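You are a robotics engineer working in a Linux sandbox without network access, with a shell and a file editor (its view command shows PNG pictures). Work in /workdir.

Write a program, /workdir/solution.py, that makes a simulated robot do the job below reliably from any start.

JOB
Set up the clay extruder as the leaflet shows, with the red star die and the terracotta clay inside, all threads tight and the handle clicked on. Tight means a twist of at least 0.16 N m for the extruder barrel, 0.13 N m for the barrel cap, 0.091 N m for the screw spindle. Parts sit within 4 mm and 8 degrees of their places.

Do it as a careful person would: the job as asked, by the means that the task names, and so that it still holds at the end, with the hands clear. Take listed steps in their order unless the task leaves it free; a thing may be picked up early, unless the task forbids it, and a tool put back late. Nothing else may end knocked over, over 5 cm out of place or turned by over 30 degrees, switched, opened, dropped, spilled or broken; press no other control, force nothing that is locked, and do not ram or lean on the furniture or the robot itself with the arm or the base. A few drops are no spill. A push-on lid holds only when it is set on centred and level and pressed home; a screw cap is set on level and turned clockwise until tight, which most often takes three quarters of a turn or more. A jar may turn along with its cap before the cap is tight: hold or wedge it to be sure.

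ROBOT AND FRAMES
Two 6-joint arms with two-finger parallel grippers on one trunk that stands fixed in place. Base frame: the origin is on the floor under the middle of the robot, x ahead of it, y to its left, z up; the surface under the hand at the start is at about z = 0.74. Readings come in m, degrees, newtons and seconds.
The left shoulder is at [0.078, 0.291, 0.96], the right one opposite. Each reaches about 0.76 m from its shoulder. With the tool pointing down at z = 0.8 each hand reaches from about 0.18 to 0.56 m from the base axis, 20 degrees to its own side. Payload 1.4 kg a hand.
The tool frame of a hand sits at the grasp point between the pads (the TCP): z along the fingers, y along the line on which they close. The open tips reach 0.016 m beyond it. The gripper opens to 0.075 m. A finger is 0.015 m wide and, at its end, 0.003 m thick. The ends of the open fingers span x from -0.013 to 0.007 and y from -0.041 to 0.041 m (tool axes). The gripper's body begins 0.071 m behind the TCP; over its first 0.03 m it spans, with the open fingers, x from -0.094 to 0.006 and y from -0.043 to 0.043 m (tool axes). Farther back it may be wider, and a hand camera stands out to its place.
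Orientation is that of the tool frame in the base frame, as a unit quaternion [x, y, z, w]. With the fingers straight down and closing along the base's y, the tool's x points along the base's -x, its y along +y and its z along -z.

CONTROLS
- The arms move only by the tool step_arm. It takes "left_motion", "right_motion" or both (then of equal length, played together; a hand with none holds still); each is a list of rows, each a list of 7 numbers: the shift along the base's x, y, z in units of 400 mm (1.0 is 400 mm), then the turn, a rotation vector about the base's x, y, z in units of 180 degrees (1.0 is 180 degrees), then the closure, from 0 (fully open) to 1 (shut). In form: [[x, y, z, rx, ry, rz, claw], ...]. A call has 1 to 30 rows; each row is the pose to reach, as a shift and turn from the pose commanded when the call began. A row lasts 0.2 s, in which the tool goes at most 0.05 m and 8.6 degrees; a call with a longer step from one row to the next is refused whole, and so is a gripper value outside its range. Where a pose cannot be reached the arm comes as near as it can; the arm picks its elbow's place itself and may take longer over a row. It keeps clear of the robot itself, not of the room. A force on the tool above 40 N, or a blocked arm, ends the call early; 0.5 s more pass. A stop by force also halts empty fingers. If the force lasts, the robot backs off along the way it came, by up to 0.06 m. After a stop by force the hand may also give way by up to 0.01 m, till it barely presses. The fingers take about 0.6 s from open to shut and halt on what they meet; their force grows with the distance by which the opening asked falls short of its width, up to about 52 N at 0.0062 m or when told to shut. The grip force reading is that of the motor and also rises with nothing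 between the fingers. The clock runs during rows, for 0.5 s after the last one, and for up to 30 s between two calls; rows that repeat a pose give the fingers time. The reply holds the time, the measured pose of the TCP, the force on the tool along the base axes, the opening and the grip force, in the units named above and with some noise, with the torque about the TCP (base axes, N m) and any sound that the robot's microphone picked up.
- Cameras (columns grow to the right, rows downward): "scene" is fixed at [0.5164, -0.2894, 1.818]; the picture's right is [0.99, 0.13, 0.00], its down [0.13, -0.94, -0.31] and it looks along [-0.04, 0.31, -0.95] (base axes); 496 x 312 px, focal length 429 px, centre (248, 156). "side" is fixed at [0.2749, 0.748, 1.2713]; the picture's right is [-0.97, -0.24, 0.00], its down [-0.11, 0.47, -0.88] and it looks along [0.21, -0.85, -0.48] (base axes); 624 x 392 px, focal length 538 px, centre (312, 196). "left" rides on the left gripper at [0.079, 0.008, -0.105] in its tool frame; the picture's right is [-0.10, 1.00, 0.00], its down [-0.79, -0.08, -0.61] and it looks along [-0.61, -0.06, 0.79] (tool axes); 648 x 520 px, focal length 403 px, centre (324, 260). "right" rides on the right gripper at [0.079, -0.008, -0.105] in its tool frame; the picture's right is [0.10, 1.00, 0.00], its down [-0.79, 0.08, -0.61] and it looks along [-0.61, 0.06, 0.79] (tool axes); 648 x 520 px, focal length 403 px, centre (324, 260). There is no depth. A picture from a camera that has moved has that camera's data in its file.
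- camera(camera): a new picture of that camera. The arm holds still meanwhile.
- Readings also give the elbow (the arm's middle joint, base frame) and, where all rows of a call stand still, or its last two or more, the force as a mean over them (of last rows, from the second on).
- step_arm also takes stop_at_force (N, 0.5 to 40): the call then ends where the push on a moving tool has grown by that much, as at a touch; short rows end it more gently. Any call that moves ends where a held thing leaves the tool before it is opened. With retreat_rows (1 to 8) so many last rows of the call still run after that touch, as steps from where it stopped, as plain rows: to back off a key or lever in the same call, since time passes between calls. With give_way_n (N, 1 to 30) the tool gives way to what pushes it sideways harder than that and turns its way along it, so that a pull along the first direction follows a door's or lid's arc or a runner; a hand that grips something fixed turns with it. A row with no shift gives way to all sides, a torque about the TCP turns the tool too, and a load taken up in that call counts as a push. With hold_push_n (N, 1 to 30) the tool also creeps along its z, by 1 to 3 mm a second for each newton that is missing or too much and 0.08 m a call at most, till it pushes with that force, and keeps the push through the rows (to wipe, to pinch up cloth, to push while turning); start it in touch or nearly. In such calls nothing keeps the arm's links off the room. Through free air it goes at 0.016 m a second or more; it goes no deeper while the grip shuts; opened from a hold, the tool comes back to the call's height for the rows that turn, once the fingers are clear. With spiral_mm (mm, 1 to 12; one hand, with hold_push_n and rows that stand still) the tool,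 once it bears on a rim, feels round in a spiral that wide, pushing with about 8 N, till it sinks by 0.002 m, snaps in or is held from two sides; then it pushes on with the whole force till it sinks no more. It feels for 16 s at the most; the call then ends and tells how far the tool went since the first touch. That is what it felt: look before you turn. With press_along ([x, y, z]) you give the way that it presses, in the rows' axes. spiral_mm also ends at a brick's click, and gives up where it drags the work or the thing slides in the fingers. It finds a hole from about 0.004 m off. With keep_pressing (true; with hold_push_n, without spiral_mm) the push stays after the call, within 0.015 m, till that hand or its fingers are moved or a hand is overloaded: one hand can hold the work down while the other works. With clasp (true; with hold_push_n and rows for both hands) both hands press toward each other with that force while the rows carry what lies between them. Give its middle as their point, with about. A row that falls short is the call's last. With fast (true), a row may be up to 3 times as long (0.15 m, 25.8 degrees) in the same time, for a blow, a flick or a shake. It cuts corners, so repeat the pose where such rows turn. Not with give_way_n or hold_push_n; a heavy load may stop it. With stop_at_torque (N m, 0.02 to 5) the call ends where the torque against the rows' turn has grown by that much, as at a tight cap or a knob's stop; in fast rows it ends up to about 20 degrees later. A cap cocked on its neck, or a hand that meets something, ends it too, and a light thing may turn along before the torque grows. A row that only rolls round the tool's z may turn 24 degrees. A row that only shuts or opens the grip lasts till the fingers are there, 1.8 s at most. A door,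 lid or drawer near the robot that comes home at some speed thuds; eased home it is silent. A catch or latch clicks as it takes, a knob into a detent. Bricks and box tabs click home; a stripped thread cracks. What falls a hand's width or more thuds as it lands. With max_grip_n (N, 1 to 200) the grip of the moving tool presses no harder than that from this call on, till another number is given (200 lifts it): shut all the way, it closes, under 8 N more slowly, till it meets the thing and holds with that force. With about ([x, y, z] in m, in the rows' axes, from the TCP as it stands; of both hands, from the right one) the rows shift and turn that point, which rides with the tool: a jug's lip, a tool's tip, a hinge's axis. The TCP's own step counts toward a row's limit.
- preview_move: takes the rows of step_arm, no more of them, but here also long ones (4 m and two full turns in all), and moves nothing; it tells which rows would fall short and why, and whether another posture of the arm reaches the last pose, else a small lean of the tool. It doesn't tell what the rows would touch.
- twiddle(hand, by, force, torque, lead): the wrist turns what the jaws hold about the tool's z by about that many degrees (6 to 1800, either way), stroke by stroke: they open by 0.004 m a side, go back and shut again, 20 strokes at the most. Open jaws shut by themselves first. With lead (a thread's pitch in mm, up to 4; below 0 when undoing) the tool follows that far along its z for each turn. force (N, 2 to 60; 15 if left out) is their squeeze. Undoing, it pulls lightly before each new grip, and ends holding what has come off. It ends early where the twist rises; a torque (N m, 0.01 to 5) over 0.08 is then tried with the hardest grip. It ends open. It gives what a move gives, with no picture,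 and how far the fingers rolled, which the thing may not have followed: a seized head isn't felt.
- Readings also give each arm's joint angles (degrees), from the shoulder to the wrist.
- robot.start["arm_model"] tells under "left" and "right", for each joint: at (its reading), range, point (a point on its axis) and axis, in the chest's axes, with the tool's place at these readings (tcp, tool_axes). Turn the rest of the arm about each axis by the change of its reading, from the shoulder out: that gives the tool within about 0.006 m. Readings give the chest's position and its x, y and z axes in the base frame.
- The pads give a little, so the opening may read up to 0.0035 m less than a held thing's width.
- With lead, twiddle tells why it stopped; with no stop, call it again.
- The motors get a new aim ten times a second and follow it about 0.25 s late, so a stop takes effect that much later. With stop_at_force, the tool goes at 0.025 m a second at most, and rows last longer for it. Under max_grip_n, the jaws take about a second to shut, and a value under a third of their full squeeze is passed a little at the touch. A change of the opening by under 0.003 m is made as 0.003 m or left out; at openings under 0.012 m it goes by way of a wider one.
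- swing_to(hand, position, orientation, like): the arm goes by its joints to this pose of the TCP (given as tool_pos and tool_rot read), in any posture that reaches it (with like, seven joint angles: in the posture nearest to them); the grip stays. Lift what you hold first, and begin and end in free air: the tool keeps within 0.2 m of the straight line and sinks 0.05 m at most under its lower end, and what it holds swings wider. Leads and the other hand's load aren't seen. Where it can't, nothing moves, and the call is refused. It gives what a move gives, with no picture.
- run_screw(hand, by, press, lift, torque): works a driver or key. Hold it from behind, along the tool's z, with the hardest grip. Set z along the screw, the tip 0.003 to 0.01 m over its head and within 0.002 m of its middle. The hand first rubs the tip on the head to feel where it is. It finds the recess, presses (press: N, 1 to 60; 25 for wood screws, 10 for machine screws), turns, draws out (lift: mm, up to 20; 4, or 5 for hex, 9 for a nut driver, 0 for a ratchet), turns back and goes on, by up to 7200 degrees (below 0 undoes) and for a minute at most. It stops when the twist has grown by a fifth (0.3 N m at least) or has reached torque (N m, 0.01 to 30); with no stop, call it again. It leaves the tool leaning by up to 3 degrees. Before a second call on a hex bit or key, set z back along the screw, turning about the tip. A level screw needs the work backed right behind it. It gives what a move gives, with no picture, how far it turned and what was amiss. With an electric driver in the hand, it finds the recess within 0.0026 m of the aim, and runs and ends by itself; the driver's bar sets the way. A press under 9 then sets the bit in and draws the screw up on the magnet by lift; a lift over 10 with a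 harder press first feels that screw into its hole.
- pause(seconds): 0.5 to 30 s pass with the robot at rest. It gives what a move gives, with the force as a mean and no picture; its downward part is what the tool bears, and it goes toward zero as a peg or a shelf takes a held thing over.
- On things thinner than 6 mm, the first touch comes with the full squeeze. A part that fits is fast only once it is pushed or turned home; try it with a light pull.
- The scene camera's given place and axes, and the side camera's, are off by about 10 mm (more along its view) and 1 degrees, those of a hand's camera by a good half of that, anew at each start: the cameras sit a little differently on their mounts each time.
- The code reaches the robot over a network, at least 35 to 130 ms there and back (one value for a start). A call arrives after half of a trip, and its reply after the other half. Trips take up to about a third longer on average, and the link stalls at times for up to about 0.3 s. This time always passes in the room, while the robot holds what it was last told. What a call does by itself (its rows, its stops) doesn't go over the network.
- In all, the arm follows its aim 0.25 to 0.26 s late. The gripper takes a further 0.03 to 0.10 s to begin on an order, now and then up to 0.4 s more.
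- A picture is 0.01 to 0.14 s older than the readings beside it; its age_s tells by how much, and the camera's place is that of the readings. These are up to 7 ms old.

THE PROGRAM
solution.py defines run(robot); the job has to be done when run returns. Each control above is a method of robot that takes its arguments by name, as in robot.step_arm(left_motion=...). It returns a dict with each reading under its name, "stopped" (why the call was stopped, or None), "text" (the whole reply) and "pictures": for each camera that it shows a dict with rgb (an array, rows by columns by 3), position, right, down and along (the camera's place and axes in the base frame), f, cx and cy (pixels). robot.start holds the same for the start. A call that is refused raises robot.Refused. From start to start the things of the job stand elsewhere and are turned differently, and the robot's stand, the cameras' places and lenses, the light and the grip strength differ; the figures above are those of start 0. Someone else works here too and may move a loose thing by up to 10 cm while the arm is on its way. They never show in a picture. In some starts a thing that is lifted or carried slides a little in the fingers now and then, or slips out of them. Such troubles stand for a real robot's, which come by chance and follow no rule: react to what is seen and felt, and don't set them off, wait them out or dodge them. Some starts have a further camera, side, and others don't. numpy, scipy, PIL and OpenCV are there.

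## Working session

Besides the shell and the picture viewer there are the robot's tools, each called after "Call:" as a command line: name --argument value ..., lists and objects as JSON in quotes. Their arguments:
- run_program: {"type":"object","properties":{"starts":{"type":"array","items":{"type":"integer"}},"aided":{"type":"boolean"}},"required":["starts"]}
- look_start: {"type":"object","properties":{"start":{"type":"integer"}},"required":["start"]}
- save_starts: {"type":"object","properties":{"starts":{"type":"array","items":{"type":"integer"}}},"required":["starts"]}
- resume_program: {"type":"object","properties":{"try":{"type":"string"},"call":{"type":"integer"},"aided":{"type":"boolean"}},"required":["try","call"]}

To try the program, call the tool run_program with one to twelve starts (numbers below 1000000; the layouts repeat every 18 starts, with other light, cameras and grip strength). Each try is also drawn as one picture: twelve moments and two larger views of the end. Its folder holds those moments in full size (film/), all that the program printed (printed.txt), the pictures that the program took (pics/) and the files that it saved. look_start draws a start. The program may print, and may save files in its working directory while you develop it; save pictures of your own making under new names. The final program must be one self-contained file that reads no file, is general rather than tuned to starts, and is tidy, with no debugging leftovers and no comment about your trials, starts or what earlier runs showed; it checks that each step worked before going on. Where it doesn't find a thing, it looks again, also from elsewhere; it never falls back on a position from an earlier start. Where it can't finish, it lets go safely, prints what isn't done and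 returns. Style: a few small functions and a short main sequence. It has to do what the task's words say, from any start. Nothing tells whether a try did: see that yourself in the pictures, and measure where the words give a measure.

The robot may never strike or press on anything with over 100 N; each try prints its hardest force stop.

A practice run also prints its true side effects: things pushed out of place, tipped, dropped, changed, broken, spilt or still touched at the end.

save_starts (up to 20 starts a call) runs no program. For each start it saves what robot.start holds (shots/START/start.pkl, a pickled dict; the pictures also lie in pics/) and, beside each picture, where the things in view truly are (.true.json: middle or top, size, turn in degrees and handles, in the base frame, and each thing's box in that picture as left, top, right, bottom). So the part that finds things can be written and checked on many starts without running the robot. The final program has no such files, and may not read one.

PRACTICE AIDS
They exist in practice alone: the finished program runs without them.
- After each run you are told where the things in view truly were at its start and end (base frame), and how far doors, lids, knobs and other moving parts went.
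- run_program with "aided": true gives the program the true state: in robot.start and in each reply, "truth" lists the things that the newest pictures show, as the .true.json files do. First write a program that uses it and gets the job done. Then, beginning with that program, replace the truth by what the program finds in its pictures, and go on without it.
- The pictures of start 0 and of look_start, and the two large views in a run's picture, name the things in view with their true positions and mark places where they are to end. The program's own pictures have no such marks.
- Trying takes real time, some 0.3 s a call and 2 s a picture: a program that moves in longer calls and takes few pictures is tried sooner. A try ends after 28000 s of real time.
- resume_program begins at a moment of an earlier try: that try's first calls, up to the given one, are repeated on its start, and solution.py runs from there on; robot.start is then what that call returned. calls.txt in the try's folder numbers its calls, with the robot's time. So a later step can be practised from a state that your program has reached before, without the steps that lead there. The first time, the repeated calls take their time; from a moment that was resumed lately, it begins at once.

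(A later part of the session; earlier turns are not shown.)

```bash
cd /workdir && cat src/j_handling.py src/k_building.py src/l_main.py src/x_dev.py e5.py; cat lg.sh ed.py
```

```text
# ---------------------------------------------------------------- taking and laying down

def park(cell, arm):
    if norm(arm.joints - arm.home) > 8:
        travel(arm, arm.tool_at(arm.home), cell.room(arm))


def find_in_hand(part, view):
    """Fits the held part to the picture, wherever between the fingers it has slid."""
    arm = part.holder
    pivot = arm.pose @ frame(*part.pinch)
    guesses = [pivot @ frame(ry=turn) @ inv(pivot) @ arm.pose @ part.held @ frame(z=-slide)
               for slide, turn in [(0, 0), (6, 0), (-6, 0), (0, 10), (0, -10), (11, 0), (0, 22), (0, -22)]]
    if arm.gap < part.width - 6 or best_fit(view, part, guesses, pivot, [2.5, 0.7, 2.5, 1, 5, 1]) < 0.4:
        part.holder = None
        raise Setback(f"the {part.name} is not in the hand")
    part.held = inv(arm.pose) @ part.pose


def find_below(arm, part):
    """Looks at the part on the table from close by."""
    if confirm(arm.look(), part, part.turnings(part.pose, 10), 30) < 0.4:
        raise Setback(f"the {part.name} is not where it was")
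    TLOG(None, part)


def pick(cell, arm, part, grasp):
    """Takes the part and lifts it; False if it lies too far from where the grasp was planned."""
    LOG('PICK', part.name, arm.side, round(grasp.mark, 2), grasp.pitch, grasp.twist, 't', arm.reply['t'])
    park(cell, cell.other(arm))
    planned, hand = part.pose, part.grasp(grasp.pitch)
    travel(arm, raised(grasp.pose @ hand, RISE), cell.room(arm), gap=opening(part, grasp.twist))
    find_below(arm, part)
    LOG('  pregrasp', change(planned, part.pose).round(1))
    if norm(change(planned, part.pose)) > 20:
        return False
    goal = part.pose @ inv(planned) @ grasp.pose @ hand
    arm.move(raised(goal, 14))
    arm.settle(raised(goal, 12), part.pinch, 2.5, tries=2)
    arm.move(goal)
    arm.settle(goal, part.pinch, 1.5, tries=4)
    LOG('  miss', change(goal, arm.pose).round(1))
    arm.grip(0, part.force)
    LOG('  gap', round(arm.gap, 1))
    if abs(arm.gap - part.width + 1.5) > 4:
        raise Setback(f"the fingers missed the {part.name}")
    part.holder, part.origin = arm, goal @ inv(hand)
    part.held = frame(*(inv(arm.pose) @ goal)[:3, 3] * [1, 0, 1]) @ inv(hand)
    arm.move(raised(goal, RISE))
    find_in_hand(part, arm.look())
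    TLOG(cell, part)
    return True


def let_go(arm, part):
    """Opens the fingers and draws them back."""
    arm.grip(opening(part))
    part.holder = None
    arm.move(arm.pose @ frame(z=-20), raised(arm.pose @ frame(z=-35), 20))


def lay_down(cell, part, pose):
    arm = part.holder
    travel(arm, raised(pose @ inv(part.held), RISE), cell.room(arm, part), part)
    find_in_hand(part, arm.look())
    goal = pose @ inv(part.held)
    arm.move(raised(goal, 10))
    arm.move(raised(goal, -1), free=False, pace=6)
    arm.play([arm.joints], free=False, push=1.5)
    LOG('  laid', change(goal, arm.pose).round(1), arm.reply[arm.side + '_force'])
    arm.grip(opening(part))
    part.pose, part.holder, part.state = pose, None, "loose"
    arm.move(raised(arm.pose, RISE))
    find_below(arm, part)


def fetch(cell, part):
    """Gets the part into the left hand, held fit for building, and gives the pitch; may lay it elsewhere first."""
    suits = building_pitches(cell, part)
    for moves in range(6):
        grasp = building_grasp(cell, part, part.pose, cell.room(cell.left, part), suits)
        if grasp.mark < 0.5 - 0.2 * moves or not grasp.mark:
            mark, arm, take, pose = staging(cell, part, suits)
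            if mark > 1.5 * grasp.mark:
                if pick(cell, arm, part, take):
                    lay_down(cell, part, pose)
                continue
        if grasp.mark and pick(cell, cell.left, part, grasp):
            return grasp.pitch
    raise Setback(f"there is no way to take the {part.name}")


# ---------------------------------------------------------------- building

PUSH = 8.0   # N; bearing down keeps the loose stand from turning along


def watch(cell, height, poses):
    """Takes the right camera to where it sees the tower from the side, clear of these left tool poses."""
    left, right, target = cell.left, cell.right, cell.axis + (0, 0, height)
    busy = Room([np.vstack([hand_balls(p, left.gap), arm_balls(left, left.joints_for(p))])[:, :3] for p in poses])
    room, options = cell.room(right), []
    for yaw, pitch, distance in itertools.product((0, 15, 30, 45), (0, 10, 20, 30, 40), (300, 350, 400, 450, 520)):
        pose = right.eye_on(target, right.bearing(target) + yaw, pitch, distance)
        if right.slack(pose) > 5 and pose[2, 3] > TABLE + 90 and room.clearance(hand_balls(pose, right.gap)) > 25:
            sight = target - apply(pose, right.mount[:3, 3])
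            apart = math.degrees(math.atan2(sight[1], sight[0])) - left.bearing(target)
            balls = np.vstack([hand_balls(pose, right.gap), arm_balls(right, right.joints_for(pose))])
            mark = busy.clearance(balls, 120) / 10 - abs(apart - 85) / 20 - abs(pitch - 10) / 10 - distance / 100
            options.append((mark, pose))
    if not options:
        raise Setback("the right camera cannot get a view of the stand")
    travel(right, max(options, key=lambda option: option[0])[1], room)


def two_views(cell, part):
    """Pictures of the tower from both hands, roughly laid on it."""
    left, tower = cell.left, cell.tower
    own, side = left.look(), cell.right.look()
    own.screens += [part, tower]
    across = own.pose[:3, 0] * [1, 1, 0]
    guesses = [frame(*across * step) @ raised(tower.pose, up) for step, up in [(0, 0), (7, 0), (-7, 0), (0, 5), (0, -5), (14, 0), (-14, 0)]]
    best_fit(own, tower, guesses, tower.pose, [2, 2, 2, 0, 0, 1])
    side.screens.append(Fingers(left.pose, left.gap))
    side.turn_onto(tower, 24)
    side.screens += [part, tower]
    return own, side


def fit_both(cell, part, views, pivot, spread):
    """Fits the part and the tower to both views; gives the shares of the part and of the tower in each."""
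    tower = cell.tower
    arrange = nudging((part, pivot), (tower, tower.pose), (views[1], cell.on_axis(cell.top)))
    shares = track([(view, body) for body in (part, tower) for view in views], arrange,
                   [*spread, 2, 2, 2, 0, 0, 1, 3, 3, 3, 0.4, 0.4, 0.4], reaches=(6, 4, 3, 2, 1.5, 1))
    LOG('both', np.round(shares, 2), 'part', np.r_[change(tower.pose, part.pose)[:3], part.pose[:2, 2] * 57.3].round(1), 'tower', cell.axis.round(1))
    TLOG(cell, part)
    if shares[3] < 0.45:
        raise Setback("the stand is not where it was")
    return shares[:2], shares[2:]


def gauge(cell, part):
    """Measures how the held part and the tower stand to each other."""
    left = cell.left
    part.pose = left.pose @ part.held
    views = two_views(cell, part)
    if track([(views[0], part)], lambda x: None, [1], reaches=(1.5,))[0] < 0.45:
        find_in_hand(part, views[0])
    fit_both(cell, part, views, left.pose @ frame(*part.pinch), [1.5, 0.7, 1.5, 1, 3, 1])
    part.held = inv(left.pose) @ part.pose


def measure(cell, part, height):
    """How high the released part stands upright on the tower; None if it is not seen there."""
    part.pose = cell.on_axis(height)
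    views = two_views(cell, part)
    part.pose = cell.on_axis(height)
    shares, _ = fit_both(cell, part, views, part.pose, [1, 1, 2, 1.5, 1.5, 0])
    offset = change(cell.on_axis(0), part.pose)
    return offset[2] if max(shares) > 0.6 and norm(offset[:2]) < 3 and norm(offset[3:5]) < 6 else None


def over(cell, part, height, yaw):
    """The tool pose, at that yaw, that holds the part upright on the tower's axis."""
    return cell.on_axis(height, yaw - heading(inv(part.held))) @ inv(part.held)


def held_height(cell, part):
    return (cell.left.pose @ part.held)[2, 3] - cell.axis[2]


def set_on(cell, part, yaws):
    """Brings the held part over the tower, centres it and lowers it until it has gone in."""
    left, yaw = cell.left, yaws[1]
    travel(left, over(cell, part, part.entry + 22, yaw), cell.room(left, part), part)
    part.pose, part.state = left.pose @ part.held, "offered"
    watch(cell, part.entry + 10, [over(cell, part, part.entry, turn) for turn in yaws])
    gauge(cell, part)
    for _ in range(4):
        left.move(over(cell, part, part.entry + 8, yaw))
        gauge(cell, part)
        left.settle(over(cell, part, part.entry, yaw), part.held[:3, 3], 1, 6)
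        LOG('  settled', REL(cell, part))
        left.sink(held_height(cell, part) - max(part.landing - 2, part.entry - 7), free=False)
        LOG('  sunk', REL(cell, part), left.reply['left_force'])
        left.move(over(cell, part, part.landing, yaw), pace=4, free=False, push=2)
        LOG('  landed', REL(cell, part), left.reply['left_force'])
        gauge(cell, part)
        if held_height(cell, part) < (part.entry + part.landing) / 2 + 0.5:
            return
    raise Setback(f"the {part.name} does not go in")


def click_on(cell, part):
    """Presses the held part down, ever harder, until it is heard to snap."""
    left = cell.left
    for push in range(8, 37, 4):
        left.play([left.joints_for(over(cell, part, part.seat, heading(left.pose)))], free=False, push=push, max_grip_n=200)
        LOG('  press', push, REL(cell, part), left.reply['left_force'], 'snap' in left.reply['text'])
        TLOG(cell, part)
        if left.snaps:
            return
    raise Setback(f"the {part.name} does not click on")


def arc(cell, hand, height, start, end):
    """The joint angles that take a grasp round the tower's axis."""
    yaws = np.linspace(start, end, 2 + int(abs(end - start) / 7.5))[1:]
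    return [cell.left.joints_for(cell.on_axis(height, yaw) @ hand) for yaw in yaws]


def start_thread(cell, part, yaws):
    """Gives the held part its first turn, so that it stands by itself."""
    hand = inv(cell.on_axis(0)) @ over(cell, part, 0, 0)
    cell.left.play(arc(cell, hand, held_height(cell, part), *yaws[::-1]), free=False, push=3)
    LOG('first', REL(cell, part), cell.left.reply['left_force'], cell.left.reply['left_moment'])


def stroke(cell, part, hand, height, yaws, idle):
    """Takes a new grip and turns the part clockwise; gives the angle, or None if it is tight."""
    left, (low, yaw) = cell.left, yaws
    left.play(arc(cell, hand, height, heading(left.pose), yaw), gap=opening(part) + 5)
    left.settle(cell.on_axis(height, yaw) @ hand, part.pinch, 2, tries=3)
    SLOG(cell, part, '  back', hand, height)
    twist, gap = 1, 0
    while twist > 0.07 and yaw > low + 8:
        yaw -= 4
        left.play(arc(cell, hand, height, yaw, yaw), free=False, gap=gap, push=PUSH, max_grip_n=200)
        SLOG(cell, part, '  probe', hand, height)
        idle += [left.reply["left_moment"][2]] * (gap == 0)
        twist, gap = left.reply["left_moment"][2] - np.median(idle), None
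        if twist > part.thread.twist:
            return None
    left.follow(arc(cell, hand, height, yaw, low), free=False, push=PUSH, stop_at_torque=0.22)
    SLOG(cell, part, 'stroke', hand, height)
    left.grip(opening(part) + 5)
    return yaws[1] - heading(left.pose)


def inspect(cell, part, hand, yaws, height):
    """Takes both cameras to the tower and measures the part that was set on it."""
    poses = [cell.on_axis(part.landing, yaw) @ hand for yaw in yaws]
    travel(cell.left, raised(poses[1] @ frame(z=-35), 20), cell.room(cell.left), gap=opening(part) + 5)
    watch(cell, part.entry + 10, poses)
    return measure(cell, part, height)


def screw_down(cell, part):
    """Turns the part that stands on the tower until it is tight and home."""
    left, hand = cell.left, part.grasp(part.thread.pitch, part.thread.hold)
    yaws = turning_range(left, cell.axis, hand, (part.seat, part.landing), 100)
    height, idle = inspect(cell, part, hand, yaws, (part.landing + part.seat) / 2 if part.state == "turned" else part.landing), [0.15]
    if height is None:
        part.state = "loose"
        raise Setback(f"the {part.name} does not stand on the stand")
    part.state = "turned"
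    left.move(cell.on_axis(height, yaws[1]) @ hand)
    for count in range(1, 40):
        angle = stroke(cell, part, hand, height, yaws, idle)
        if angle is None:
            let_go(left, part)
            if (measure(cell, part, height) or math.inf) > part.seat + 2:
                raise Setback(f"the {part.name} binds before it is home")
            return
        height = max(part.seat, height - angle / 360 * part.thread.lead)
        if count % 4 == 0:
            height = measure(cell, part, height) or height
    raise Setback(f"the {part.name} does not get tight")


def check_seat(cell, part):
    """Makes sure that a part without a thread lies in its place; clay and piston sink out of sight."""
    pitch = max((suit, pitch) for pitch, suit in building_pitches(cell, part).items())[1]
    yaws = turning_range(cell.left, cell.axis, part.grasp(pitch), (part.landing - 5, part.entry + 25), 0)
    sinks = part.seat + part.height < cell.top
    height = inspect(cell, part, part.grasp(pitch), yaws, part.landing if sinks else part.seat)
    if height is not None if sinks else height is None or abs(height - part.seat) > 2.5:
        part.state = "loose"
        raise Setback(f"the {part.name} is not in its place")


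def build_in(cell, part):
    if part.state == "loose":
        if part.pose is None:
            raise Setback(f"the {part.name} is not to be seen")
        hand = part.grasp(fetch(cell, part))
        yaws = turning_range(cell.left, cell.axis, hand, (part.landing - 5, part.entry + 25), 70 if part.thread else 0)
        SAVE(cell, part.name + '_held')
        cell.left.snaps = 0
        set_on(cell, part, yaws)
        if part.name == "handle":
            click_on(cell, part)
        part.state = "set on"
        if part.thread:
            start_thread(cell, part, yaws)
        let_go(cell.left, part)
    (screw_down if part.thread else check_seat)(cell, part)
    cell.add(part)
    SAVE(cell, part.name)


# ---------------------------------------------------------------- the job

def withdraw(cell):
    """Empties the hands and parks the arms. A part that is still held is laid back where it was taken."""
    for part in cell.parts:
        arm = part.holder
        if arm and part.state in ("loose", "offered"):
            arm.follow(arm.straight(raised(arm.pose, 30)))
            lay_down(cell, part, part.origin)
        part.holder = None
    for arm in (cell.right, cell.left):
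        if arm.gap < OPEN - 3:
            arm.grip(min(OPEN, arm.gap + 20))
            arm.follow(arm.straight(arm.pose @ frame(z=-15), raised(arm.pose @ frame(z=-25), 25)))
        if cell.tower.pose is None:
            arm.play([arm.home])
        else:
            park(cell, arm)


def job(robot):
    cell = Cell(robot)
    for attempt in range(12):
        try:
            withdraw(cell)
            if attempt < 10 and any(part.state != "built" for part in cell.parts):
                survey(cell, (0, -60, 60)[attempt % 3])
                for part in cell.parts:
                    if part.state != "built":
                        build_in(cell, part)
                withdraw(cell)
            break
        except (Setback, robot.Refused) as trouble:
            print("Setback:", trouble)
            LOG('SETBACK', trouble)
    undone = [part.name for part in cell.parts if part.state != "built"]
    print("Not built in: " + ", ".join(undone) if undone else "The extruder is set up.")


# dev harness
import pickle, traceback, time
np.set_printoptions(precision=2, suppress=True, linewidth=200)
LINES = []
def LOG(*a):
    LINES.append(f"[{REC.n if REC else 0}] " + ' '.join(str(x) for x in a))
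    if LOUD: print(LINES[-1])
REC = None; LOUD = False
class Rec:
    def __init__(s, robot):
        s.r = robot; s.start = robot.start; s.Refused = robot.Refused; s.log = [('start', {}, s.strip(robot.start))]; s.n = 0
        s.truth = {t['name']: t for t in robot.start.get('truth') or []}
    def strip(s, r):
        r = dict(r)
        if r.get('pictures'): r['pictures'] = {k: dict({a: b for a, b in p.items() if a != 'rgb'}, **({'png': p['png'] if 'png' in p else cv2.imencode('.png', p['rgb'])[1]} if RESUME else {})) for k, p in r['pictures'].items()}
        return r
    def __getattr__(s, name):
        def call(**k):
            s.n += 1
            t0 = time.time()
            try: r = getattr(s.r, name)(**k); r['real'] = (t0, time.time())
            except s.Refused as e:
                s.log.append((name, k, dict(refused=str(e)))); raise
            s.log.append((name, k, s.strip(r))); s.truth.update({t['name']: t for t in r.get('truth') or []}); return r
        return call
RESUME = None
class Hybrid:
    """replays an earlier try's replies up to a call, then goes on live"""
    def __init__(s, robot, name, until):
        import glob
        s.r, s.until, s.i, s.Refused = robot, until, 0, robot.Refused
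        s.d = sorted(glob.glob(f'/workdir/runs/{name}*'))[-1]; s.log = pickle.load(open(s.d + '/log.pkl', 'rb')); s.start = s.get(0)
    def get(s, i):
        r = dict(s.log[i][2])
        if 'refused' in r: raise s.Refused(r['refused'])
        if r.get('pictures'): r['pictures'] = {c: dict(p, rgb=cv2.imdecode(p['png'], 1)) if 'png' in p else old_picture(s.d, s.log, i, c) for c, p in r['pictures'].items()}
        return r
    def __getattr__(s, name):
        def call(**k):
            s.i += 1
            if s.i > s.until: return getattr(s.r, name)(**k)
            assert s.log[s.i][0] == name, f'diverged at {s.i}'
            return s.get(s.i)
        return call
def old_picture(d, log, i, cam):
    import glob, os
    num = lambda f: int(os.path.basename(f).split('_')[0])
    f = f'{d}/pics/000_{cam}.png' if i == 0 else sorted((f for f in glob.glob(d + '/pics/*.png') if num(f) > 0), key=num)[sum(1 for l in log[1:i] if l[2].get('pictures'))]
    return dict(log[i][2]['pictures'][cam], rgb=cv2.imread(f)[..., ::-1].copy())
def run(robot):
    global REC
    if RESUME and type(robot).__name__ != 'Replay': robot = Hybrid(robot, *RESUME)
    REC = Rec(robot)
    try: main(REC)
    except Exception: print(traceback.format_exc()[-700:]); LOG(traceback.format_exc())
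    finally:
        if type(robot).__name__ != 'Replay':
            pickle.dump(REC.log, open('log.pkl', 'wb')); open('lines.txt', 'w').write('\n'.join(LINES) + '\n')
def TRUTH(name):
    return REC.truth.get(name)
NAMES=dict(die='star die',barrel='extruder barrel',clay='terracotta clay roll',piston='brass piston',cap='barrel cap',spindle='screw spindle',handle='tee handle')
def centre(name): return np.array(TRUTH(name)['centre'])*1000
def true_pose(part):
    t=TRUTH(NAMES[part.name])
    tilt={'barrel':frame(ry=95),'spindle':frame(ry=-90)}.get(part.name,np.eye(4)) if t['tilt']>45 else np.eye(4)
    return frame(*centre(t['name']))@frame(rz=t['yaw'])@tilt@frame(z=-part.height/2)
def TLOG(cell,part):
    t=TRUTH(NAMES[part.name]); st=TRUTH('extruder stand')
    if not t or not st: return
    d=centre(t['name'])-centre('extruder stand')+(2.5,0,33-part.height/2)
    if norm(d[:2])<30: LOG('   TRUTH',part.name,d.round(1),t['yaw'],t['tilt'],'stand',centre('extruder stand')[:2],st['yaw'])
    else: LOG('   TRUTH',part.name,centre(t['name']),t['yaw'],t['tilt'],'model',part.middle.round(1))
def REL(cell,part):
    p=cell.left.pose@part.held; return np.r_[change(cell.tower.pose,p)[:3],p[:2,2]*57.3,heading(cell.left.pose)].round(1)
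def SLOG(cell,part,tag,g,z):
    L=cell.left; r=L.reply; h=heading(L.pose); t=TRUTH(NAMES[part.name]); st=TRUTH('extruder stand')
    LOG(tag,'t',r['t'],round(h,1),change(cell.on_axis(z,h)@g,L.pose)[:3].round(1),'gap',round(L.gap,1),'F',r['left_force'],'Mz',r['left_moment'][2],'STOP'*bool(r['stopped']),*(('z',round(t['centre'][2]*1000-740-part.height/2,1),t['yaw'],t['tilt'],'stand',centre('extruder stand')[:2],st['yaw']) if t and st else ()))
def SAVE(cell,tag):
    S=dict(arms=[{k:v for k,v in a.__dict__.items() if k not in('robot',)} for a in (cell.left,cell.right)],parts=[(p.pose,p.held,p.state,p.origin,p.holder and p.holder.side) for p in cell.parts],tower=cell.tower.pose,clutter=cell.clutter,truth=REC.truth,n=REC.n)
    if type(REC.r).__name__!='Replay': pickle.dump(S,open(f'ck_{tag}.pkl','wb'))
    LOG('CHECKPOINT',tag,REC.n,'t',max(a.reply['t'] for a in (cell.left,cell.right)))
def restore(robot,f):
    S=pickle.load(open(f,'rb')); cell=Cell.__new__(Cell); cell.robot=robot; arms=[]
    for d in S['arms']:
        a=Arm.__new__(Arm); a.__dict__.update(d); a.robot=robot; arms.append(a)
    cell.left,cell.right=arms; cell.tower=Body(STAND,S['tower']); cell.parts=kit(); cell.top=65.9; cell.clutter=S['clutter']
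    for p,(p.pose,p.held,p.state,p.origin,side) in zip(cell.parts,S['parts']):
        p.holder=side and getattr(cell,side)
        if p.state=='built': cell.add(p)
    REC.truth=dict(S['truth'],**REC.truth)
    return cell
#!/bin/bash
# lg.sh run [from-call] : log without the joint chatter
d=$(ls -d /workdir/runs/$1* | tail -1)
awk -v n=${2:-0} '{k=$1; gsub(/[\[\]]/,"",k); if (k ~ /^[0-9]+$/) c=k+0; if (c>=n) print}' $d/lines.txt | grep -v -E "${3:- missed |clutter|stand view}" | sed -E 's/np\.float64//g; s/  +/ /g; s/\[ /[/g' | cut -c1-${W:-230}
def sub(p,*pairs):
    p='/workdir/src/'+p if '/' not in p else p
    s=open(p).read()
    for a,b in zip(pairs[::2],pairs[1::2]):
        assert s.count(a)==1,(p,a,s.count(a)); s=s.replace(a,b)
    open(p,'w').write(s)
```

```bash
cd /workdir && cp -r src bak/src_1630 && ls runs/ | tail -8; for r in 108 109 110 111 113; do echo == $r; W=170 ./lg.sh 027_start$r 0 'xxxx' | grep -E "probe|stroke|SETBACK|CHECKPOINT" | awk '/CHECKPOINT (barrel|cap|spindle) /{for(i=(n>5?n-5:1);i<=n;i++)print a[i]; print; n=0; next} /CHECKPOINT/{n=0; next} {a[++n]=$0}'; done
```

```text
026_start16
026_start17
027_start108
027_start109
027_start110
027_start111
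027_start112
027_start113
== 108
[185] probe t 415.7 1.8 [1. 0.3 -0.8] gap 29.1 F [0.6, -2.8, 7.1] Mz 0.41 z 57.5 -175.0 0 stand [512. 50.] -90.0
[186] probe t 417.0 -2.2 [1.1 0.2 -0.8] gap 29.1 F [1.9, -4.3, 7.3] Mz 0.4 z 57.5 -179.0 0 stand [512. 50.] -90.0
[187] probe t 418.2 -6.3 [1.1 0.3 -0.8] gap 29.1 F [-0.2, -4.5, 7.8] Mz 0.45 z 56.5 178.0 0 stand [512. 50.] -90.0
[188] probe t 419.5 -10.4 [1.5 0.3 -0.5] gap 29.1 F [1.2, -4.0, 7.8] Mz 0.46 z 56.5 176.0 0 stand [512. 50.] -90.0
[189] probe t 420.7 -15.0 [2.7 -0. -0.4] gap 28.8 F [1.2, -3.8, 7.6] Mz 0.34 z 56.5 176.0 0 stand [512. 50.] -90.0
[190] probe t 421.9 -17.9 [2.9 -0.2 -0.6] gap 28.5 F [4.1, -4.6, 6.1] Mz 0.58 z 56.5 176.0 0 stand [512. 50.] -90.0
[194] CHECKPOINT barrel 194 t 426.1
[467] stroke t 992.5 -79.1 [1.5 1.7 -1. ] gap 37.2 F [-10.2, 2.5, 8.0] Mz 0.22 z 142.0 34.0 0 stand [512. 50.] -90.0
[470] probe t 1001.4 16.3 [0.1 -0.6 -2.2] gap 37.8 F [3.0, -6.3, 8.7] Mz 0.26 z 142.0 30.0 0 stand [512. 50.] -90.0
[471] probe t 1002.7 12.5 [0.2 -0.5 -2.1] gap 37.8 F [2.6, -5.3, 7.8] Mz 0.31 z 142.0 26.0 0 stand [512. 50.] -90.0
[472] probe t 1003.9 8.9 [0.2 -0.6 -2.1] gap 37.8 F [2.1, -6.1, 7.8] Mz 0.37 z 142.0 22.0 0 stand [512. 50.] -90.0
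[473] probe t 1005.2 4.7 [0.3 -0.5 -2. ] gap 37.8 F [2.1, -4.7, 6.9] Mz 0.39 z 142.0 18.0 0 stand [512. 50.] -90.0
[474] probe t 1006.4 2.4 [0.5 -0.2 -2. ] gap 37.8 F [1.8, -6.4, 8.1] Mz 0.9 z 142.0 16.0 0 stand [512. 50.] -90.0
[478] CHECKPOINT cap 478 t 1010.3
[692] stroke t 1491.4 -79.3 [1.9 1.4 -1.6] gap 26.0 F [-9.8, 2.1, 6.1] Mz 0.1 z 149.5 45.0 0 stand [513. 50.] -90.0
[697] probe t 1502.2 16.3 [0.6 -0.1 -2.2] gap 25.7 F [0.8, -5.6, 8.0] Mz 0.17 z 149.5 41.0 0 stand [513. 50.] -90.0
[698] stroke t 1506.4 -79.5 [1.7 2.4 -1.3] gap 25.7 F [-10.4, 3.1, 6.5] Mz 0.07 z 148.5 -56.0 0 stand [513. 50.] -90.0
[701] probe t 1515.4 16.1 [0.5 -0. -1.8] gap 25.4 F [1.8, -5.5, 8.6] Mz 0.19 z 148.5 -60.0 0 stand [513. 50.] -90.0
[702] stroke t 1519.6 -79.0 [2.8 -1.6 -1.2] gap 25.4 F [-10.3, 1.4, 7.1] Mz 0.3 z 148.5 -128.0 0 stand [513. 50.] -90.0
[705] probe t 1528.5 16.8 [1. 0.3 -2.7] gap 25.7 F [1.7, -6.4, 8.4] Mz 0.38 z 148.5 -128.0 0 stand [513. 50.] -90.0
[709] CHECKPOINT spindle 709 t 1532.4
== 109
[221] probe t 490.9 18.2 [1.1 -1.2 -1.4] gap 29.2 F [3.9, -6.6, 7.1] Mz 0.26 z 57.5 -46.0 0 stand [563. 50.] -90.0
[222] probe t 492.1 14.3 [1.1 -1.3 -1.3] gap 29.2 F [5.0, -6.7, 7.3] Mz 0.33 z 57.5 -50.0 0 stand [563. 50.] -90.0
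[223] probe t 493.3 10.8 [1.3 -1.4 -1.4] gap 29.2 F [5.4, -6.6, 7.6] Mz 0.36 z 57.5 -54.0 0 stand [563. 50.] -90.0
[224] probe t 494.5 6.8 [1.4 -1.5 -1.4] gap 29.2 F [3.8, -6.1, 6.2] Mz 0.39 z 57.5 -58.0 0 stand [563. 50.] -90.0
[225] probe t 495.7 3.1 [1.5 -1.4 -1.4] gap 29.2 F [4.3, -5.7, 6.9] Mz 0.41 z 57.5 -61.0 0 stand [563. 50.] -90.0
[226] probe t 496.9 -0.2 [1.5 -1.2 -1.3] gap 29.2 F [4.2, -7.3, 6.0] Mz 0.85 z 56.5 -64.0 0 stand [563. 50.] -90.0
[230] CHECKPOINT barrel 230 t 500.6
[369] probe t 813.6 18.2 [1.6 -0.7 -1.9] gap 37.6 F [5.6, -7.7, 7.5] Mz 0.28 z 142.0 -129.0 0 stand [563. 50.] -90.0
[370] probe t 814.8 14.3 [1.7 -0.8 -1.9] gap 37.6 F [4.6, -6.7, 7.5] Mz 0.29 z 142.0 -133.0 0 stand [563. 50.] -90.0
[371] probe t 816.0 10.7 [1.8 -1. -1.8] gap 37.4 F [4.0, -6.9, 7.1] Mz 0.31 z 142.0 -136.0 0 stand [563. 50.] -90.0
[372] probe t 817.2 6.9 [1.9 -1. -1.8] gap 37.4 F [4.0, -6.2, 6.9] Mz 0.39 z 142.0 -139.0 0 stand [563. 50.] -90.0
[373] probe t 818.4 3.1 [2.1 -1.2 -1.7] gap 37.2 F [4.6, -6.6, 6.3] Mz 0.37 z 142.0 -143.0 0 stand [563. 50.] -90.0
[374] probe t 819.5 -0.6 [2.2 -1.2 -1.6] gap 37.2 F [4.9, -7.0, 6.6] Mz 0.47 z 142.0 -145.0 0 stand [563. 50.] -90.0
[378] CHECKPOINT cap 378 t 823.5
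[600] stroke t 1345.6 -77.3 [0.8 -0.7 -2.1] gap 25.8 F [-11.6, 1.9, 6.7] Mz 0.12 z 149.5 -168.0 0 stand [563. 50.] -90.0
[605] probe t 1356.5 18.1 [1.3 -1.5 -2.4] gap 25.4 F [3.3, -6.1, 10.0] Mz 0.18 z 149.5 -173.0 0 stand [563. 50.] -90.0
[606] stroke t 1360.5 -77.6 [1.1 0.6 -2. ] gap 25.4 F [-12.6, 3.1, 5.2] Mz 0.11 z 148.5 90.0 0 stand [563. 50.] -90.0
[609] probe t 1369.0 17.9 [1.8 -1.6 -3. ] gap 25.4 F [3.5, -4.9, 9.4] Mz 0.14 z 148.5 87.0 0 stand [563. 50.] -90.0
[610] stroke t 1373.0 -76.2 [1.6 -1.8 -2.6] gap 25.8 F [-13.1, 1.1, 5.2] Mz 0.6 z 148.5 12.0 0 stand [563. 50.] -90.0
[613] probe t 1381.7 19.4 [2.6 -0.6 -2.4] gap 25.6 F [2.3, -8.8, 9.2] Mz 0.81 z 148.5 12.0 0 stand [563. 50.] -90.0
[617] CHECKPOINT spindle 617 t 1385.7
== 110
[178] stroke t 416.3 -56.0 [10. -14. -1.8] gap 26.6 F [-3.1, -8.6, 3.9] Mz 0.5 z 56.5 163.0 0 stand [513. 250.] -90.0
[181] probe t 425.2 40.8 [1.9 0.1 -1.9] gap 29.3 F [4.7, -4.5, 7.4] Mz 0.45 z 56.5 163.0 0 stand [513. 250.] -90.0
[182] probe t 426.4 36.5 [2.7 0.7 -2.1] gap 29.1 F [5.1, -4.6, 5.7] Mz 0.35 z 56.5 163.0 0 stand [513. 250.] -90.0
[183] probe t 427.7 32.0 [3.8 0.9 -2.2] gap 28.6 F [5.7, -3.3, 5.2] Mz 0.17 z 56.5 163.0 0 stand [513. 250.] -90.0
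[184] stroke t 432.5 -56.1 [7.6 -16.3 -3. ] gap 26.1 F [-4.3, -8.6, 4.4] Mz 0.59 z 56.5 156.0 0 stand [507. 251.] -97.0
[189] probe t 443.6 41.5 [-1.9 1.4 -2. ] gap 28.6 F [2.7, -4.7, 7.6] Mz 0.65 z 56.5 156.0 0 stand [507. 251.] -97.0
[193] CHECKPOINT barrel 193 t 447.5
[460] probe t 1028.6 40.3 [-0.1 0.9 -1.8] gap 37.6 F [4.2, -3.9, 7.1] Mz 0.28 z 142.0 -74.0 0 stand [507. 251.] -97.0
[461] probe t 1029.7 36.4 [-0.1 0.8 -2. ] gap 37.6 F [3.8, -4.6, 6.0] Mz 0.24 z 142.0 -77.0 0 stand [507. 251.] -97.0
[462] probe t 1030.7 32.4 [-0.1 0.8 -2. ] gap 37.6 F [5.9, -3.8, 6.2] Mz 0.28 z 142.0 -81.0 0 stand [507. 251.] -97.0
[463] probe t 1032.0 28.4 [0. 0.6 -2.3] gap 37.6 F [2.9, -3.3, 6.7] Mz 0.36 z 142.0 -85.0 0 stand [507. 251.] -97.0
[464] probe t 1033.2 25.2 [0.1 0.7 -2.3] gap 37.6 F [3.0, -3.4, 7.1] Mz 0.4 z 142.0 -88.0 0 stand [507. 251.] -97.0
[465] probe t 1034.5 21.5 [0.1 0.7 -2.5] gap 37.5 F [3.2, -3.7, 6.7] Mz 0.52 z 142.0 -92.0 0 stand [507. 251.] -97.0
[469] CHECKPOINT cap 469 t 1038.4
[553] stroke t 1318.9 -55.5 [1.4 1.1 -3.4] gap 25.3 F [-8.0, -3.3, 5.7] Mz 0.08 z 149.5 22.0 0 stand [508. 251.] -97.0
[558] probe t 1329.9 39.7 [1. 0.3 -2.2] gap 25.5 F [2.2, -4.6, 8.5] Mz 0.14 z 149.5 19.0 0 stand [508. 251.] -97.0
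[559] stroke t 1333.9 -55.6 [1.4 1.3 -3.1] gap 25.5 F [-7.5, -2.9, 6.4] Mz 0.09 z 148.5 -76.0 0 stand [508. 251.] -97.0
[562] probe t 1342.5 39.3 [0.7 0.3 -2.1] gap 26.0 F [4.0, -4.0, 8.4] Mz 0.16 z 148.5 -80.0 0 stand [508. 251.] -97.0
[563] stroke t 1346.5 -54.4 [3. -1.1 -2.9] gap 25.6 F [-6.2, -5.3, 6.3] Mz 0.7 z 148.5 -153.0 0 stand [507. 252.] -98.0
[566] probe t 1355.0 41.1 [0.3 1.4 -1.2] gap 25.3 F [1.7, -5.1, 9.2] Mz 0.78 z 148.5 -153.0 0 stand [507. 252.] -98.0
[570] CHECKPOINT spindle 570 t 1358.9
== 111
[178] stroke t 398.8 -67.1 [0.4 -0.2 -2.2] gap 29.1 F [-8.3, -1.3, 8.6] Mz 0.12 z 57.5 -128.0 0 stand [513. 150.] -90.0
[181] probe t 407.3 28.2 [0.4 -0. -2.1] gap 28.7 F [3.6, -4.7, 6.1] Mz 0.14 z 57.5 -133.0 0 stand [513. 150.] -90.0
[182] stroke t 410.4 -16.1 [1. -0.2 -1.5] gap 28.7 F [-1.6, 1.3, 2.4] Mz 0.19 STOP z 56.5 -177.0 0 stand [513. 150.] -90.0
[186] probe t 417.7 28.8 [0.3 0.3 -2.7] gap 29.1 F [3.2, -5.1, 6.7] Mz 0.46 z 56.5 -177.0 0 stand [513. 150.] -90.0
[187] probe t 419.0 24.5 [1.5 0.4 -2.5] gap 28.8 F [2.2, -3.7, 6.0] Mz 0.23 z 56.5 -177.0 0 stand [513. 150.] -90.0
[188] probe t 420.2 20.8 [2.3 1. -2.3] gap 28.6 F [3.7, -4.8, 5.6] Mz 0.49 z 56.5 -177.0 0 stand [513. 150.] -90.0
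[192] CHECKPOINT barrel 192 t 424.2
[456] probe t 988.8 27.7 [0.2 -0.7 -0.3] gap 37.0 F [3.8, -4.1, 8.1] Mz 0.16 z 143.0 -43.0 0 stand [513. 150.] -90.0
[457] stroke t 992.9 -67.8 [0.3 0.8 -1.2] gap 36.8 F [-9.8, -0.1, 7.3] Mz 0.23 z 142.0 -139.0 0 stand [513. 150.] -90.0
[460] probe t 1001.5 28.4 [0.6 -0.4 -2.7] gap 37.5 F [5.5, -4.2, 6.2] Mz 0.36 z 142.0 -142.0 0 stand [513. 150.] -90.0
[461] probe t 1002.8 24.4 [0.8 -0.6 -2.4] gap 37.5 F [3.5, -5.3, 6.0] Mz 0.35 z 142.0 -146.0 0 stand [513. 150.] -90.0
[462] probe t 1004.1 20.6 [0.7 -0.4 -2.5] gap 37.5 F [5.0, -4.9, 6.2] Mz 0.39 z 142.0 -150.0 0 stand [513. 150.] -90.0
[463] probe t 1005.4 18.2 [0.8 -0. -2.5] gap 37.5 F [5.0, -7.3, 6.7] Mz 1.1 z 142.0 -152.0 0 stand [513. 150.] -90.0
[467] CHECKPOINT cap 467 t 1009.3
[549] stroke t 1263.8 -67.4 [0.9 2.5 -2.1] gap 25.3 F [-9.5, -0.6, 5.6] Mz 0.07 z 149.5 8.0 0 stand [513. 150.] -90.0
[554] probe t 1274.8 27.7 [0.6 -0.6 -1.7] gap 25.6 F [3.4, -3.8, 8.2] Mz 0.17 z 149.5 4.0 0 stand [513. 150.] -90.0
[555] stroke t 1279.0 -67.7 [0.9 1. -2.7] gap 25.6 F [-10.2, -1.1, 6.6] Mz 0.13 z 148.5 -91.0 0 stand [513. 150.] -90.0
[558] probe t 1287.7 27.7 [0.5 -0.4 -2. ] gap 25.8 F [3.4, -4.6, 7.7] Mz 0.16 z 148.5 -95.0 0 stand [513. 150.] -90.0
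[559] stroke t 1291.8 -66.2 [2.4 -2.8 -3. ] gap 25.8 F [-8.9, -4.7, 6.6] Mz 0.81 z 148.5 -166.0 0 stand [513. 150.] -91.0
[562] probe t 1300.4 29.4 [1.2 0.5 -1.4] gap 25.3 F [2.1, -5.3, 8.2] Mz 0.84 z 148.5 -166.0 0 stand [513. 150.] -91.0
[566] CHECKPOINT spindle 566 t 1304.1
== 113
[229] probe t 512.7 45.0 [1.4 -1. -1.4] gap 29.0 F [1.9, -3.0, 10.3] Mz 0.14 z 57.5 -19.0 0 stand [463. 300.] -90.0
[230] stroke t 516.8 -50.4 [0.7 -0.7 -1.3] gap 29.0 F [-7.1, -4.8, 7.7] Mz 0.32 z 57.5 -115.0 0 stand [463. 300.] -90.0
[233] probe t 525.4 45.3 [1.6 -0.6 -0.2] gap 28.3 F [1.8, -3.8, 9.5] Mz 0.36 z 57.5 -119.0 0 stand [463. 300.] -90.0
[234] probe t 526.5 41.4 [1.7 -0.6 -0.2] gap 28.3 F [2.0, -4.5, 9.5] Mz 0.41 z 57.5 -123.0 0 stand [463. 300.] -90.0
[235] probe t 527.8 37.6 [1.9 -0.7 -0.2] gap 28.3 F [1.2, -5.3, 8.7] Mz 0.42 z 57.5 -126.0 0 stand [463. 300.] -90.0
[236] probe t 529.0 33.5 [1.9 -0.6 -0.2] gap 28.3 F [2.6, -5.7, 9.0] Mz 0.48 z 56.5 -130.0 0 stand [463. 300.] -90.0
[240] CHECKPOINT barrel 240 t 533.1
[370] stroke t 846.2 -50.2 [1.3 -1.3 -1.3] gap 37.5 F [-6.1, -4.4, 8.3] Mz 0.23 z 142.0 99.0 0 stand [463. 300.] -90.0
[373] probe t 854.8 45.0 [1.5 -0.9 -0.7] gap 37.5 F [3.5, -4.0, 8.3] Mz 0.29 z 142.0 95.0 0 stand [463. 300.] -90.0
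[374] probe t 856.1 41.6 [1.6 -1. -0.7] gap 37.5 F [3.8, -4.6, 8.5] Mz 0.31 z 142.0 91.0 0 stand [463. 300.] -90.0
[375] probe t 857.4 37.3 [1.4 -0.8 -0.7] gap 37.5 F [3.6, -4.8, 8.4] Mz 0.34 z 142.0 87.0 0 stand [463. 300.] -90.0
[376] probe t 858.6 33.5 [1.4 -1.1 -0.7] gap 37.5 F [4.1, -4.4, 8.2] Mz 0.34 z 142.0 83.0 0 stand [463. 300.] -90.0
[377] probe t 859.9 31.3 [1.6 -0.5 -0.7] gap 37.7 F [4.3, -7.3, 8.1] Mz 1.14 z 142.0 83.0 0 stand [463. 300.] -91.0
[381] CHECKPOINT cap 381 t 863.9
[465] stroke t 1104.5 -51.1 [0.2 1.6 -2. ] gap 25.5 F [-7.9, -3.9, 5.2] Mz 0.07 z 149.5 28.0 0 stand [463. 300.] -91.0
[470] probe t 1115.4 44.4 [0.8 -1.1 -1.1] gap 25.5 F [2.7, -5.1, 8.2] Mz 0.12 z 149.5 24.0 0 stand [463. 300.] -91.0
[471] stroke t 1119.5 -50.6 [0.1 0.7 -1.2] gap 25.5 F [-7.8, -3.9, 6.0] Mz 0.09 z 148.5 -71.0 0 stand [463. 300.] -91.0
[474] probe t 1128.3 44.6 [1.1 -0.8 -2.4] gap 26.0 F [4.6, -3.7, 8.9] Mz 0.12 z 148.5 -75.0 0 stand [463. 300.] -91.0
[475] stroke t 1132.6 -49.0 [-0.4 1.6 -2.4] gap 25.5 F [-7.3, -6.5, 6.1] Mz 0.8 z 148.5 -150.0 0 stand [460. 304.] -95.0
[478] probe t 1141.2 46.5 [-1.9 3.5 -1.3] gap 25.3 F [1.1, -5.5, 7.8] Mz 0.73 z 148.5 -150.0 0 stand [460. 304.] -95.0
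[482] CHECKPOINT spindle 482 t 1145.0
```

```bash
cd /workdir && W=190 ./lg.sh 027_start109 617 'xxxx' | grep -v -E "TRUTH|fit " | head -90
```

```text
[617] both [0.87 0.97 1. 0.91] part [0.7 0.1 149. -0.8 -0.4] tower [554.2 39.1 739.3]
[617] CHECKPOINT spindle 617 t 1385.7
[617] PICK handle left 0.94 40 0 t 1385.7
[618] right missed [-0.02 -0.19 -0.05 -0.52 0.11 0.23] run [-9. -9. 9. 3.9 9. 9. ]
[619] left missed [-1.19 2.1 0.12 0.6 -0.59 -0.54] run [-9. 9. -5.7 9. -9. -9. ]
[620] confirm handle 0.84 1.0 [447. 31. 754.]
[620] pregrasp [4.4 3.1 2.1 0. 0. -0.1]
[621] left missed [-1.1 4.41 0.45 4.74 -0.04 -0.28] run [-1.8 5.6 0.5 -2.8 -0.6 -1.4]
[621] settle [-25.93 22.39 -24.37 2.02 4.26 0.26] 42.31
[622] left missed [-0.18 3.76 0.75 4.03 -0.12 -0.14] run [0. 4. 0. 5.6 3. 0.8]
[622] settle [-26.44 14.45 -22.3 0.3 4.2 0.03] 37.72
[623] left missed [-1.02 4.29 0.83 4.62 0.07 -0.01] run [-1.3 4.7 -0. 4.8 -3.4 -2. ]
[624] left missed [-0.84 4.99 1.76 5.02 0.02 0.07] run [-1. 5.2 2.6 0.9 0.3 0.7]
[624] settle [-37.46 25.72 -30.08 2.54 5.33 0.27] 54.81
[625] left missed [0.01 4.36 1.32 6.16 -0.03 0.06] run [0. 4.8 0. 8.1 2.4 0. ]
[625] settle [-39.51 19.09 -28.86 1.24 5.38 0.23] 52.81
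[626] left missed [0.01 4.53 1.53 5.31 0.02 -0.03] run [0. 5.1 0. 7.3 0. 0. ]
[626] settle [-38.41 18.55 -29.7 1.02 4.9 0.22] 52.22
[627] left missed [-0.38 4.08 2.14 3.38 -0.02 0.13] run [0. 2.2 6.3 0. 0. 2. ]
[627] settle [-31.02 18.61 -28.02 1.06 4.82 -0.1 ] 46.02
[628] left missed [0.11 4.51 0.94 5.17 -0.02 0.04] run [0. 5. 0. 5.5 1. 0. ]
[628] miss [33.9 -16.3 45.7 -1.3 -10.2 0.5]
[629] left missed [-0.01 -0.1 0.3 -0.34 0.01 -0.07] run [0. 0. 0. 0. 0. 0.]
[629] gap 0.0
[629] SETBACK the fingers missed the handle
[630] left missed [0. 0. 0. 0. 0. 0.] run [0. 0. 0. 0. 0. 0.]
[631] left missed [1.2 0.06 -1.34 -1.14 0.19 0.06] run [-1.8 -3.6 -4. 9. -0.3 -2.2]
[632] left missed [1.05 -1.12 -0.73 -2. -0.1 0.59] run [-9. -9. 9. 9. 9. 9.]
[633] left missed [1.06 -3.37 0.33 0.42 -0.1 0.69] run [-9. 9. -9. -1.1 2.3 -6.5]
[635] left missed [0.68 -0.71 0.55 0.02 0.28 0.28] run [2.5 -9. -2.4 -4.4 -4.7 2.4]
[637] left missed [0.41 -0.34 0.06 -0.17 0.01 0.06] run [2.2 -5.7 -0.3 -7.7 -3.5 3. ]
[639] left missed [-0.52 -2.3 -0.34 -2.14 0.08 -0.05] run [9. 0.7 9. 9. 6.7 9. ]
[641] left missed [-0.05 -0.22 0.1 0.06 0.09 0.17] run [-1.7 -7.4 -4.7 -6.5 2.8 -1.4]
[643] left missed [-0.08 -0.27 0.43 0. -0.02 -0.16] run [-1.3 -4.6 -2.2 -7.2 2.1 -1.8]
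[645] left missed [0.7 -2.17 -0.11 -1.86 0.07 0.13] run [-9. 6.9 8.4 9. -5.5 -9. ]
[646] right missed [-0. -0.04 0.4 -0.23 0.45 0.14] run [9. 9. -9. 7.5 -1.4 9. ]
[648] right missed [-0.11 -0.11 0.14 0.5 -0.05 0.1 ] run [-1.5 -6. -1.1 -6.1 5. -1.6]
[650] right missed [-0.19 -0.13 0.22 -0.31 -0.04 0.19] run [-1.7 -5.6 0.7 -8.1 3.6 -2.6]
[652] right missed [0.14 -0.06 -0.18 -0.09 -0.11 0.04] run [-9. -9. 9. 6.2 -6.7 -9. ]
[652] stand [(np.float32(0.74), array([557., 39.]), 0), (np.float32(0.73), array([556., 42.]), 0), (np.float32(0.22), array([777., 287.]), 6), (np.float32(0.06), array([772., 346.]), 18)]
[652] confirm handle 0.78 0.95 [446. 28. 751.]
[652] confirm handle 0.8 0.95 [446. 29. 752.]
[652] confirm handle 0.77 0.98 [444. 29. 752.]
[652] find handle [(0.79, 446, 29)]
[652] CHECKPOINT survey652 652 t 1461.7
[652] PICK handle left 0.94 40 0 t 1450.8
[653] left missed [1.12 -1.04 -1.62 -0.03 -0.39 -0.39] run [9. 9. -9. -9. -9. -9.]
[654] confirm handle 0.74 0.86 [443. 25. 754.]
[654] pregrasp [-2.5 -4.2 2. 0. -0. -0.3]
[655] left missed [1.65 -1.07 -0.18 0.72 0.2 -0.46] run [1.7 1.6 0.4 -5. -0.4 0.1]
[655] settle [-5.61 -11.36 4.06 -0.09 -0.42 -0.6 ] 13.33
[656] left missed [1.5 -0.75 0.12 -0.41 -0.01 -0.11] run [1.6 -0.9 0. 0. 0. 1. ]
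[656] settle [-3.88 -11.39 3.29 -0.29 -0.82 -0.83] 12.53
[657] left missed [1.48 -0.44 -0.44 0.37 -0. -0.15] run [1.5 -0.7 0. 0. 0. -1.3]
[658] left missed [1.52 0.57 -0.44 0.35 0.07 -0.06] run [1.5 0.8 0.1 -1.4 0.2 -0.4]
[658] settle [-7.65 -9.77 -1.66 0.12 0.18 -0.47] 12.53
[659] left missed [1.88 0.16 -0.15 0.13 -0.02 -0.18] run [2. 0. 0. 0. 1.4 0. ]
[659] settle [-8.82 -12.72 -0.81 -0.53 0.5 -0.48] 15.53
[660] left missed [1.61 -0.03 0.16 0.49 0.06 0.05] run [1.9 0. 0. 0. 0. 0. ]
[660] settle [-10.12 -9.45 -1.1 -0.36 0.78 -0.38] 13.92
[661] left missed [1.51 0.11 -0.11 0.99 0.05 -0.18] run [1.9 0. 0. 0. 0.8 2.9]
[661] settle [-10.59 -8.29 -0.77 -0.9 0.51 -1. ] 13.54
[662] left missed [0.6 0.76 -0.07 0.31 -0.54 -0.31] run [0. 0.8 0. 1.4 -4.1 -3.8]
[662] miss [6.5 4.6 5.2 -1.8 -0.3 1.2]
[663] left missed [0.03 0.05 -0.08 0.04 0.03 -0.04] run [0. 0. 0. 0. 0. 0.]
[663] gap 21.8
[664] left missed [-2.39 1.06 -2.49 -3. -0.07 -0.34] run [1.4 -3.7 -3.2 7.9 1.5 0.1]
[665] CHECKPOINT handle_held 665 t 1488.3
[666] left missed [-0.91 -1.93 -0.19 -3.7 -0.35 -0.17] run [-0.7 9. -8.6 -9. 9. 9. ]
[667] right missed [-0.1 -0.19 0.56 -0.11 -0.07 0.19] run [9. 9. -9. -8.1 -9. -9. ]
[669] both [0.51 0.87 0.81 1. ] part [-14.6 -3.6 219.3 3. -1.6] tower [551.9 40.3 743.6]
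[670] left missed [-1. 1.08 0.2 -0.37 0.1 0.41] run [-1.2 -0.5 -0.8 -2. -0.4 -0.4]
[672] both [0.37 0.89 0.82 0.96] part [-6.3 -6.4 246.6 -2.3 1.3] tower [552.3 40.2 741.8]
[672] settle [5.44 6.88 -3.95 0.46 0.86 0.41] 9.68
[673] left missed [-0.34 -0.95 0.23 0.97 0.33 -0.05] run [0. 1.5 0. -0.3 2.8 1.3]
[673] settle [-1.86 6.23 1.42 -0.08 0.63 -0.31] 6.69
[674] left missed [-0.85 0.3 -0.07 -1.41 -0.25 -0. ] run [0. -0.8 0. 1.1 1.3 0. ]
[674] settle [8.93 3.53 0.55 -0.92 0.22 -0.38] 9.67
[675] left missed [-0.39 -1.14 0.65 -0.01 -0.08 0.15] run [0. 1. -1.5 0. 2.5 1.4]
[675] settle [-0.5 4.41 1.79 -1.29 0.5 -1.08] 5.1
[676] left missed [-0.72 0.37 -0.17 -0.7 -0.14 0.08] run [-2.3 -1. 0. 0.8 -6.1 -2.1]
[676] settle [6.79 3.74 -0.36 -0.24 -0.31 0.17] 7.77
[677] left missed [-0.34 -0.55 -0.06 0.15 0.55 0.12] run [0. 0.4 0. -1. 2.1 0.9]
[677] settled [-2.1 -4.7 228.4 -0.3 -0.6 -27.3]
[678] left missed [-0.02 0.63 0.02 0.06 0.05 0.05] run [0. 0.9 0. 0. 0. 0. ]
[678] sunk [-1.9 -5.1 226.4 -0.2 -0.7 -27.4] [-10.2, 7.0, 1.2]
[679] left missed [0.67 0.97 -0.61 0.47 0.96 -0.04] run [-1.1 -0.4 2.5 -2.3 -1.7 -0.7]
[679] landed [0.8 3. 224. -0.4 1. -28. ] [5.7, -4.9, 3.0]
[681] both [0.86 0.96 0.81 0.91] part [-0.3 0.6 222.8 -0.1 0.1] tower [555.1 43.2 741.2]
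[682] left missed [-2.02 -0.46 0.23 0.02 -3.13 0.5 ] run [0.1 0.3 1. -1.1 0.1 0. ]
```

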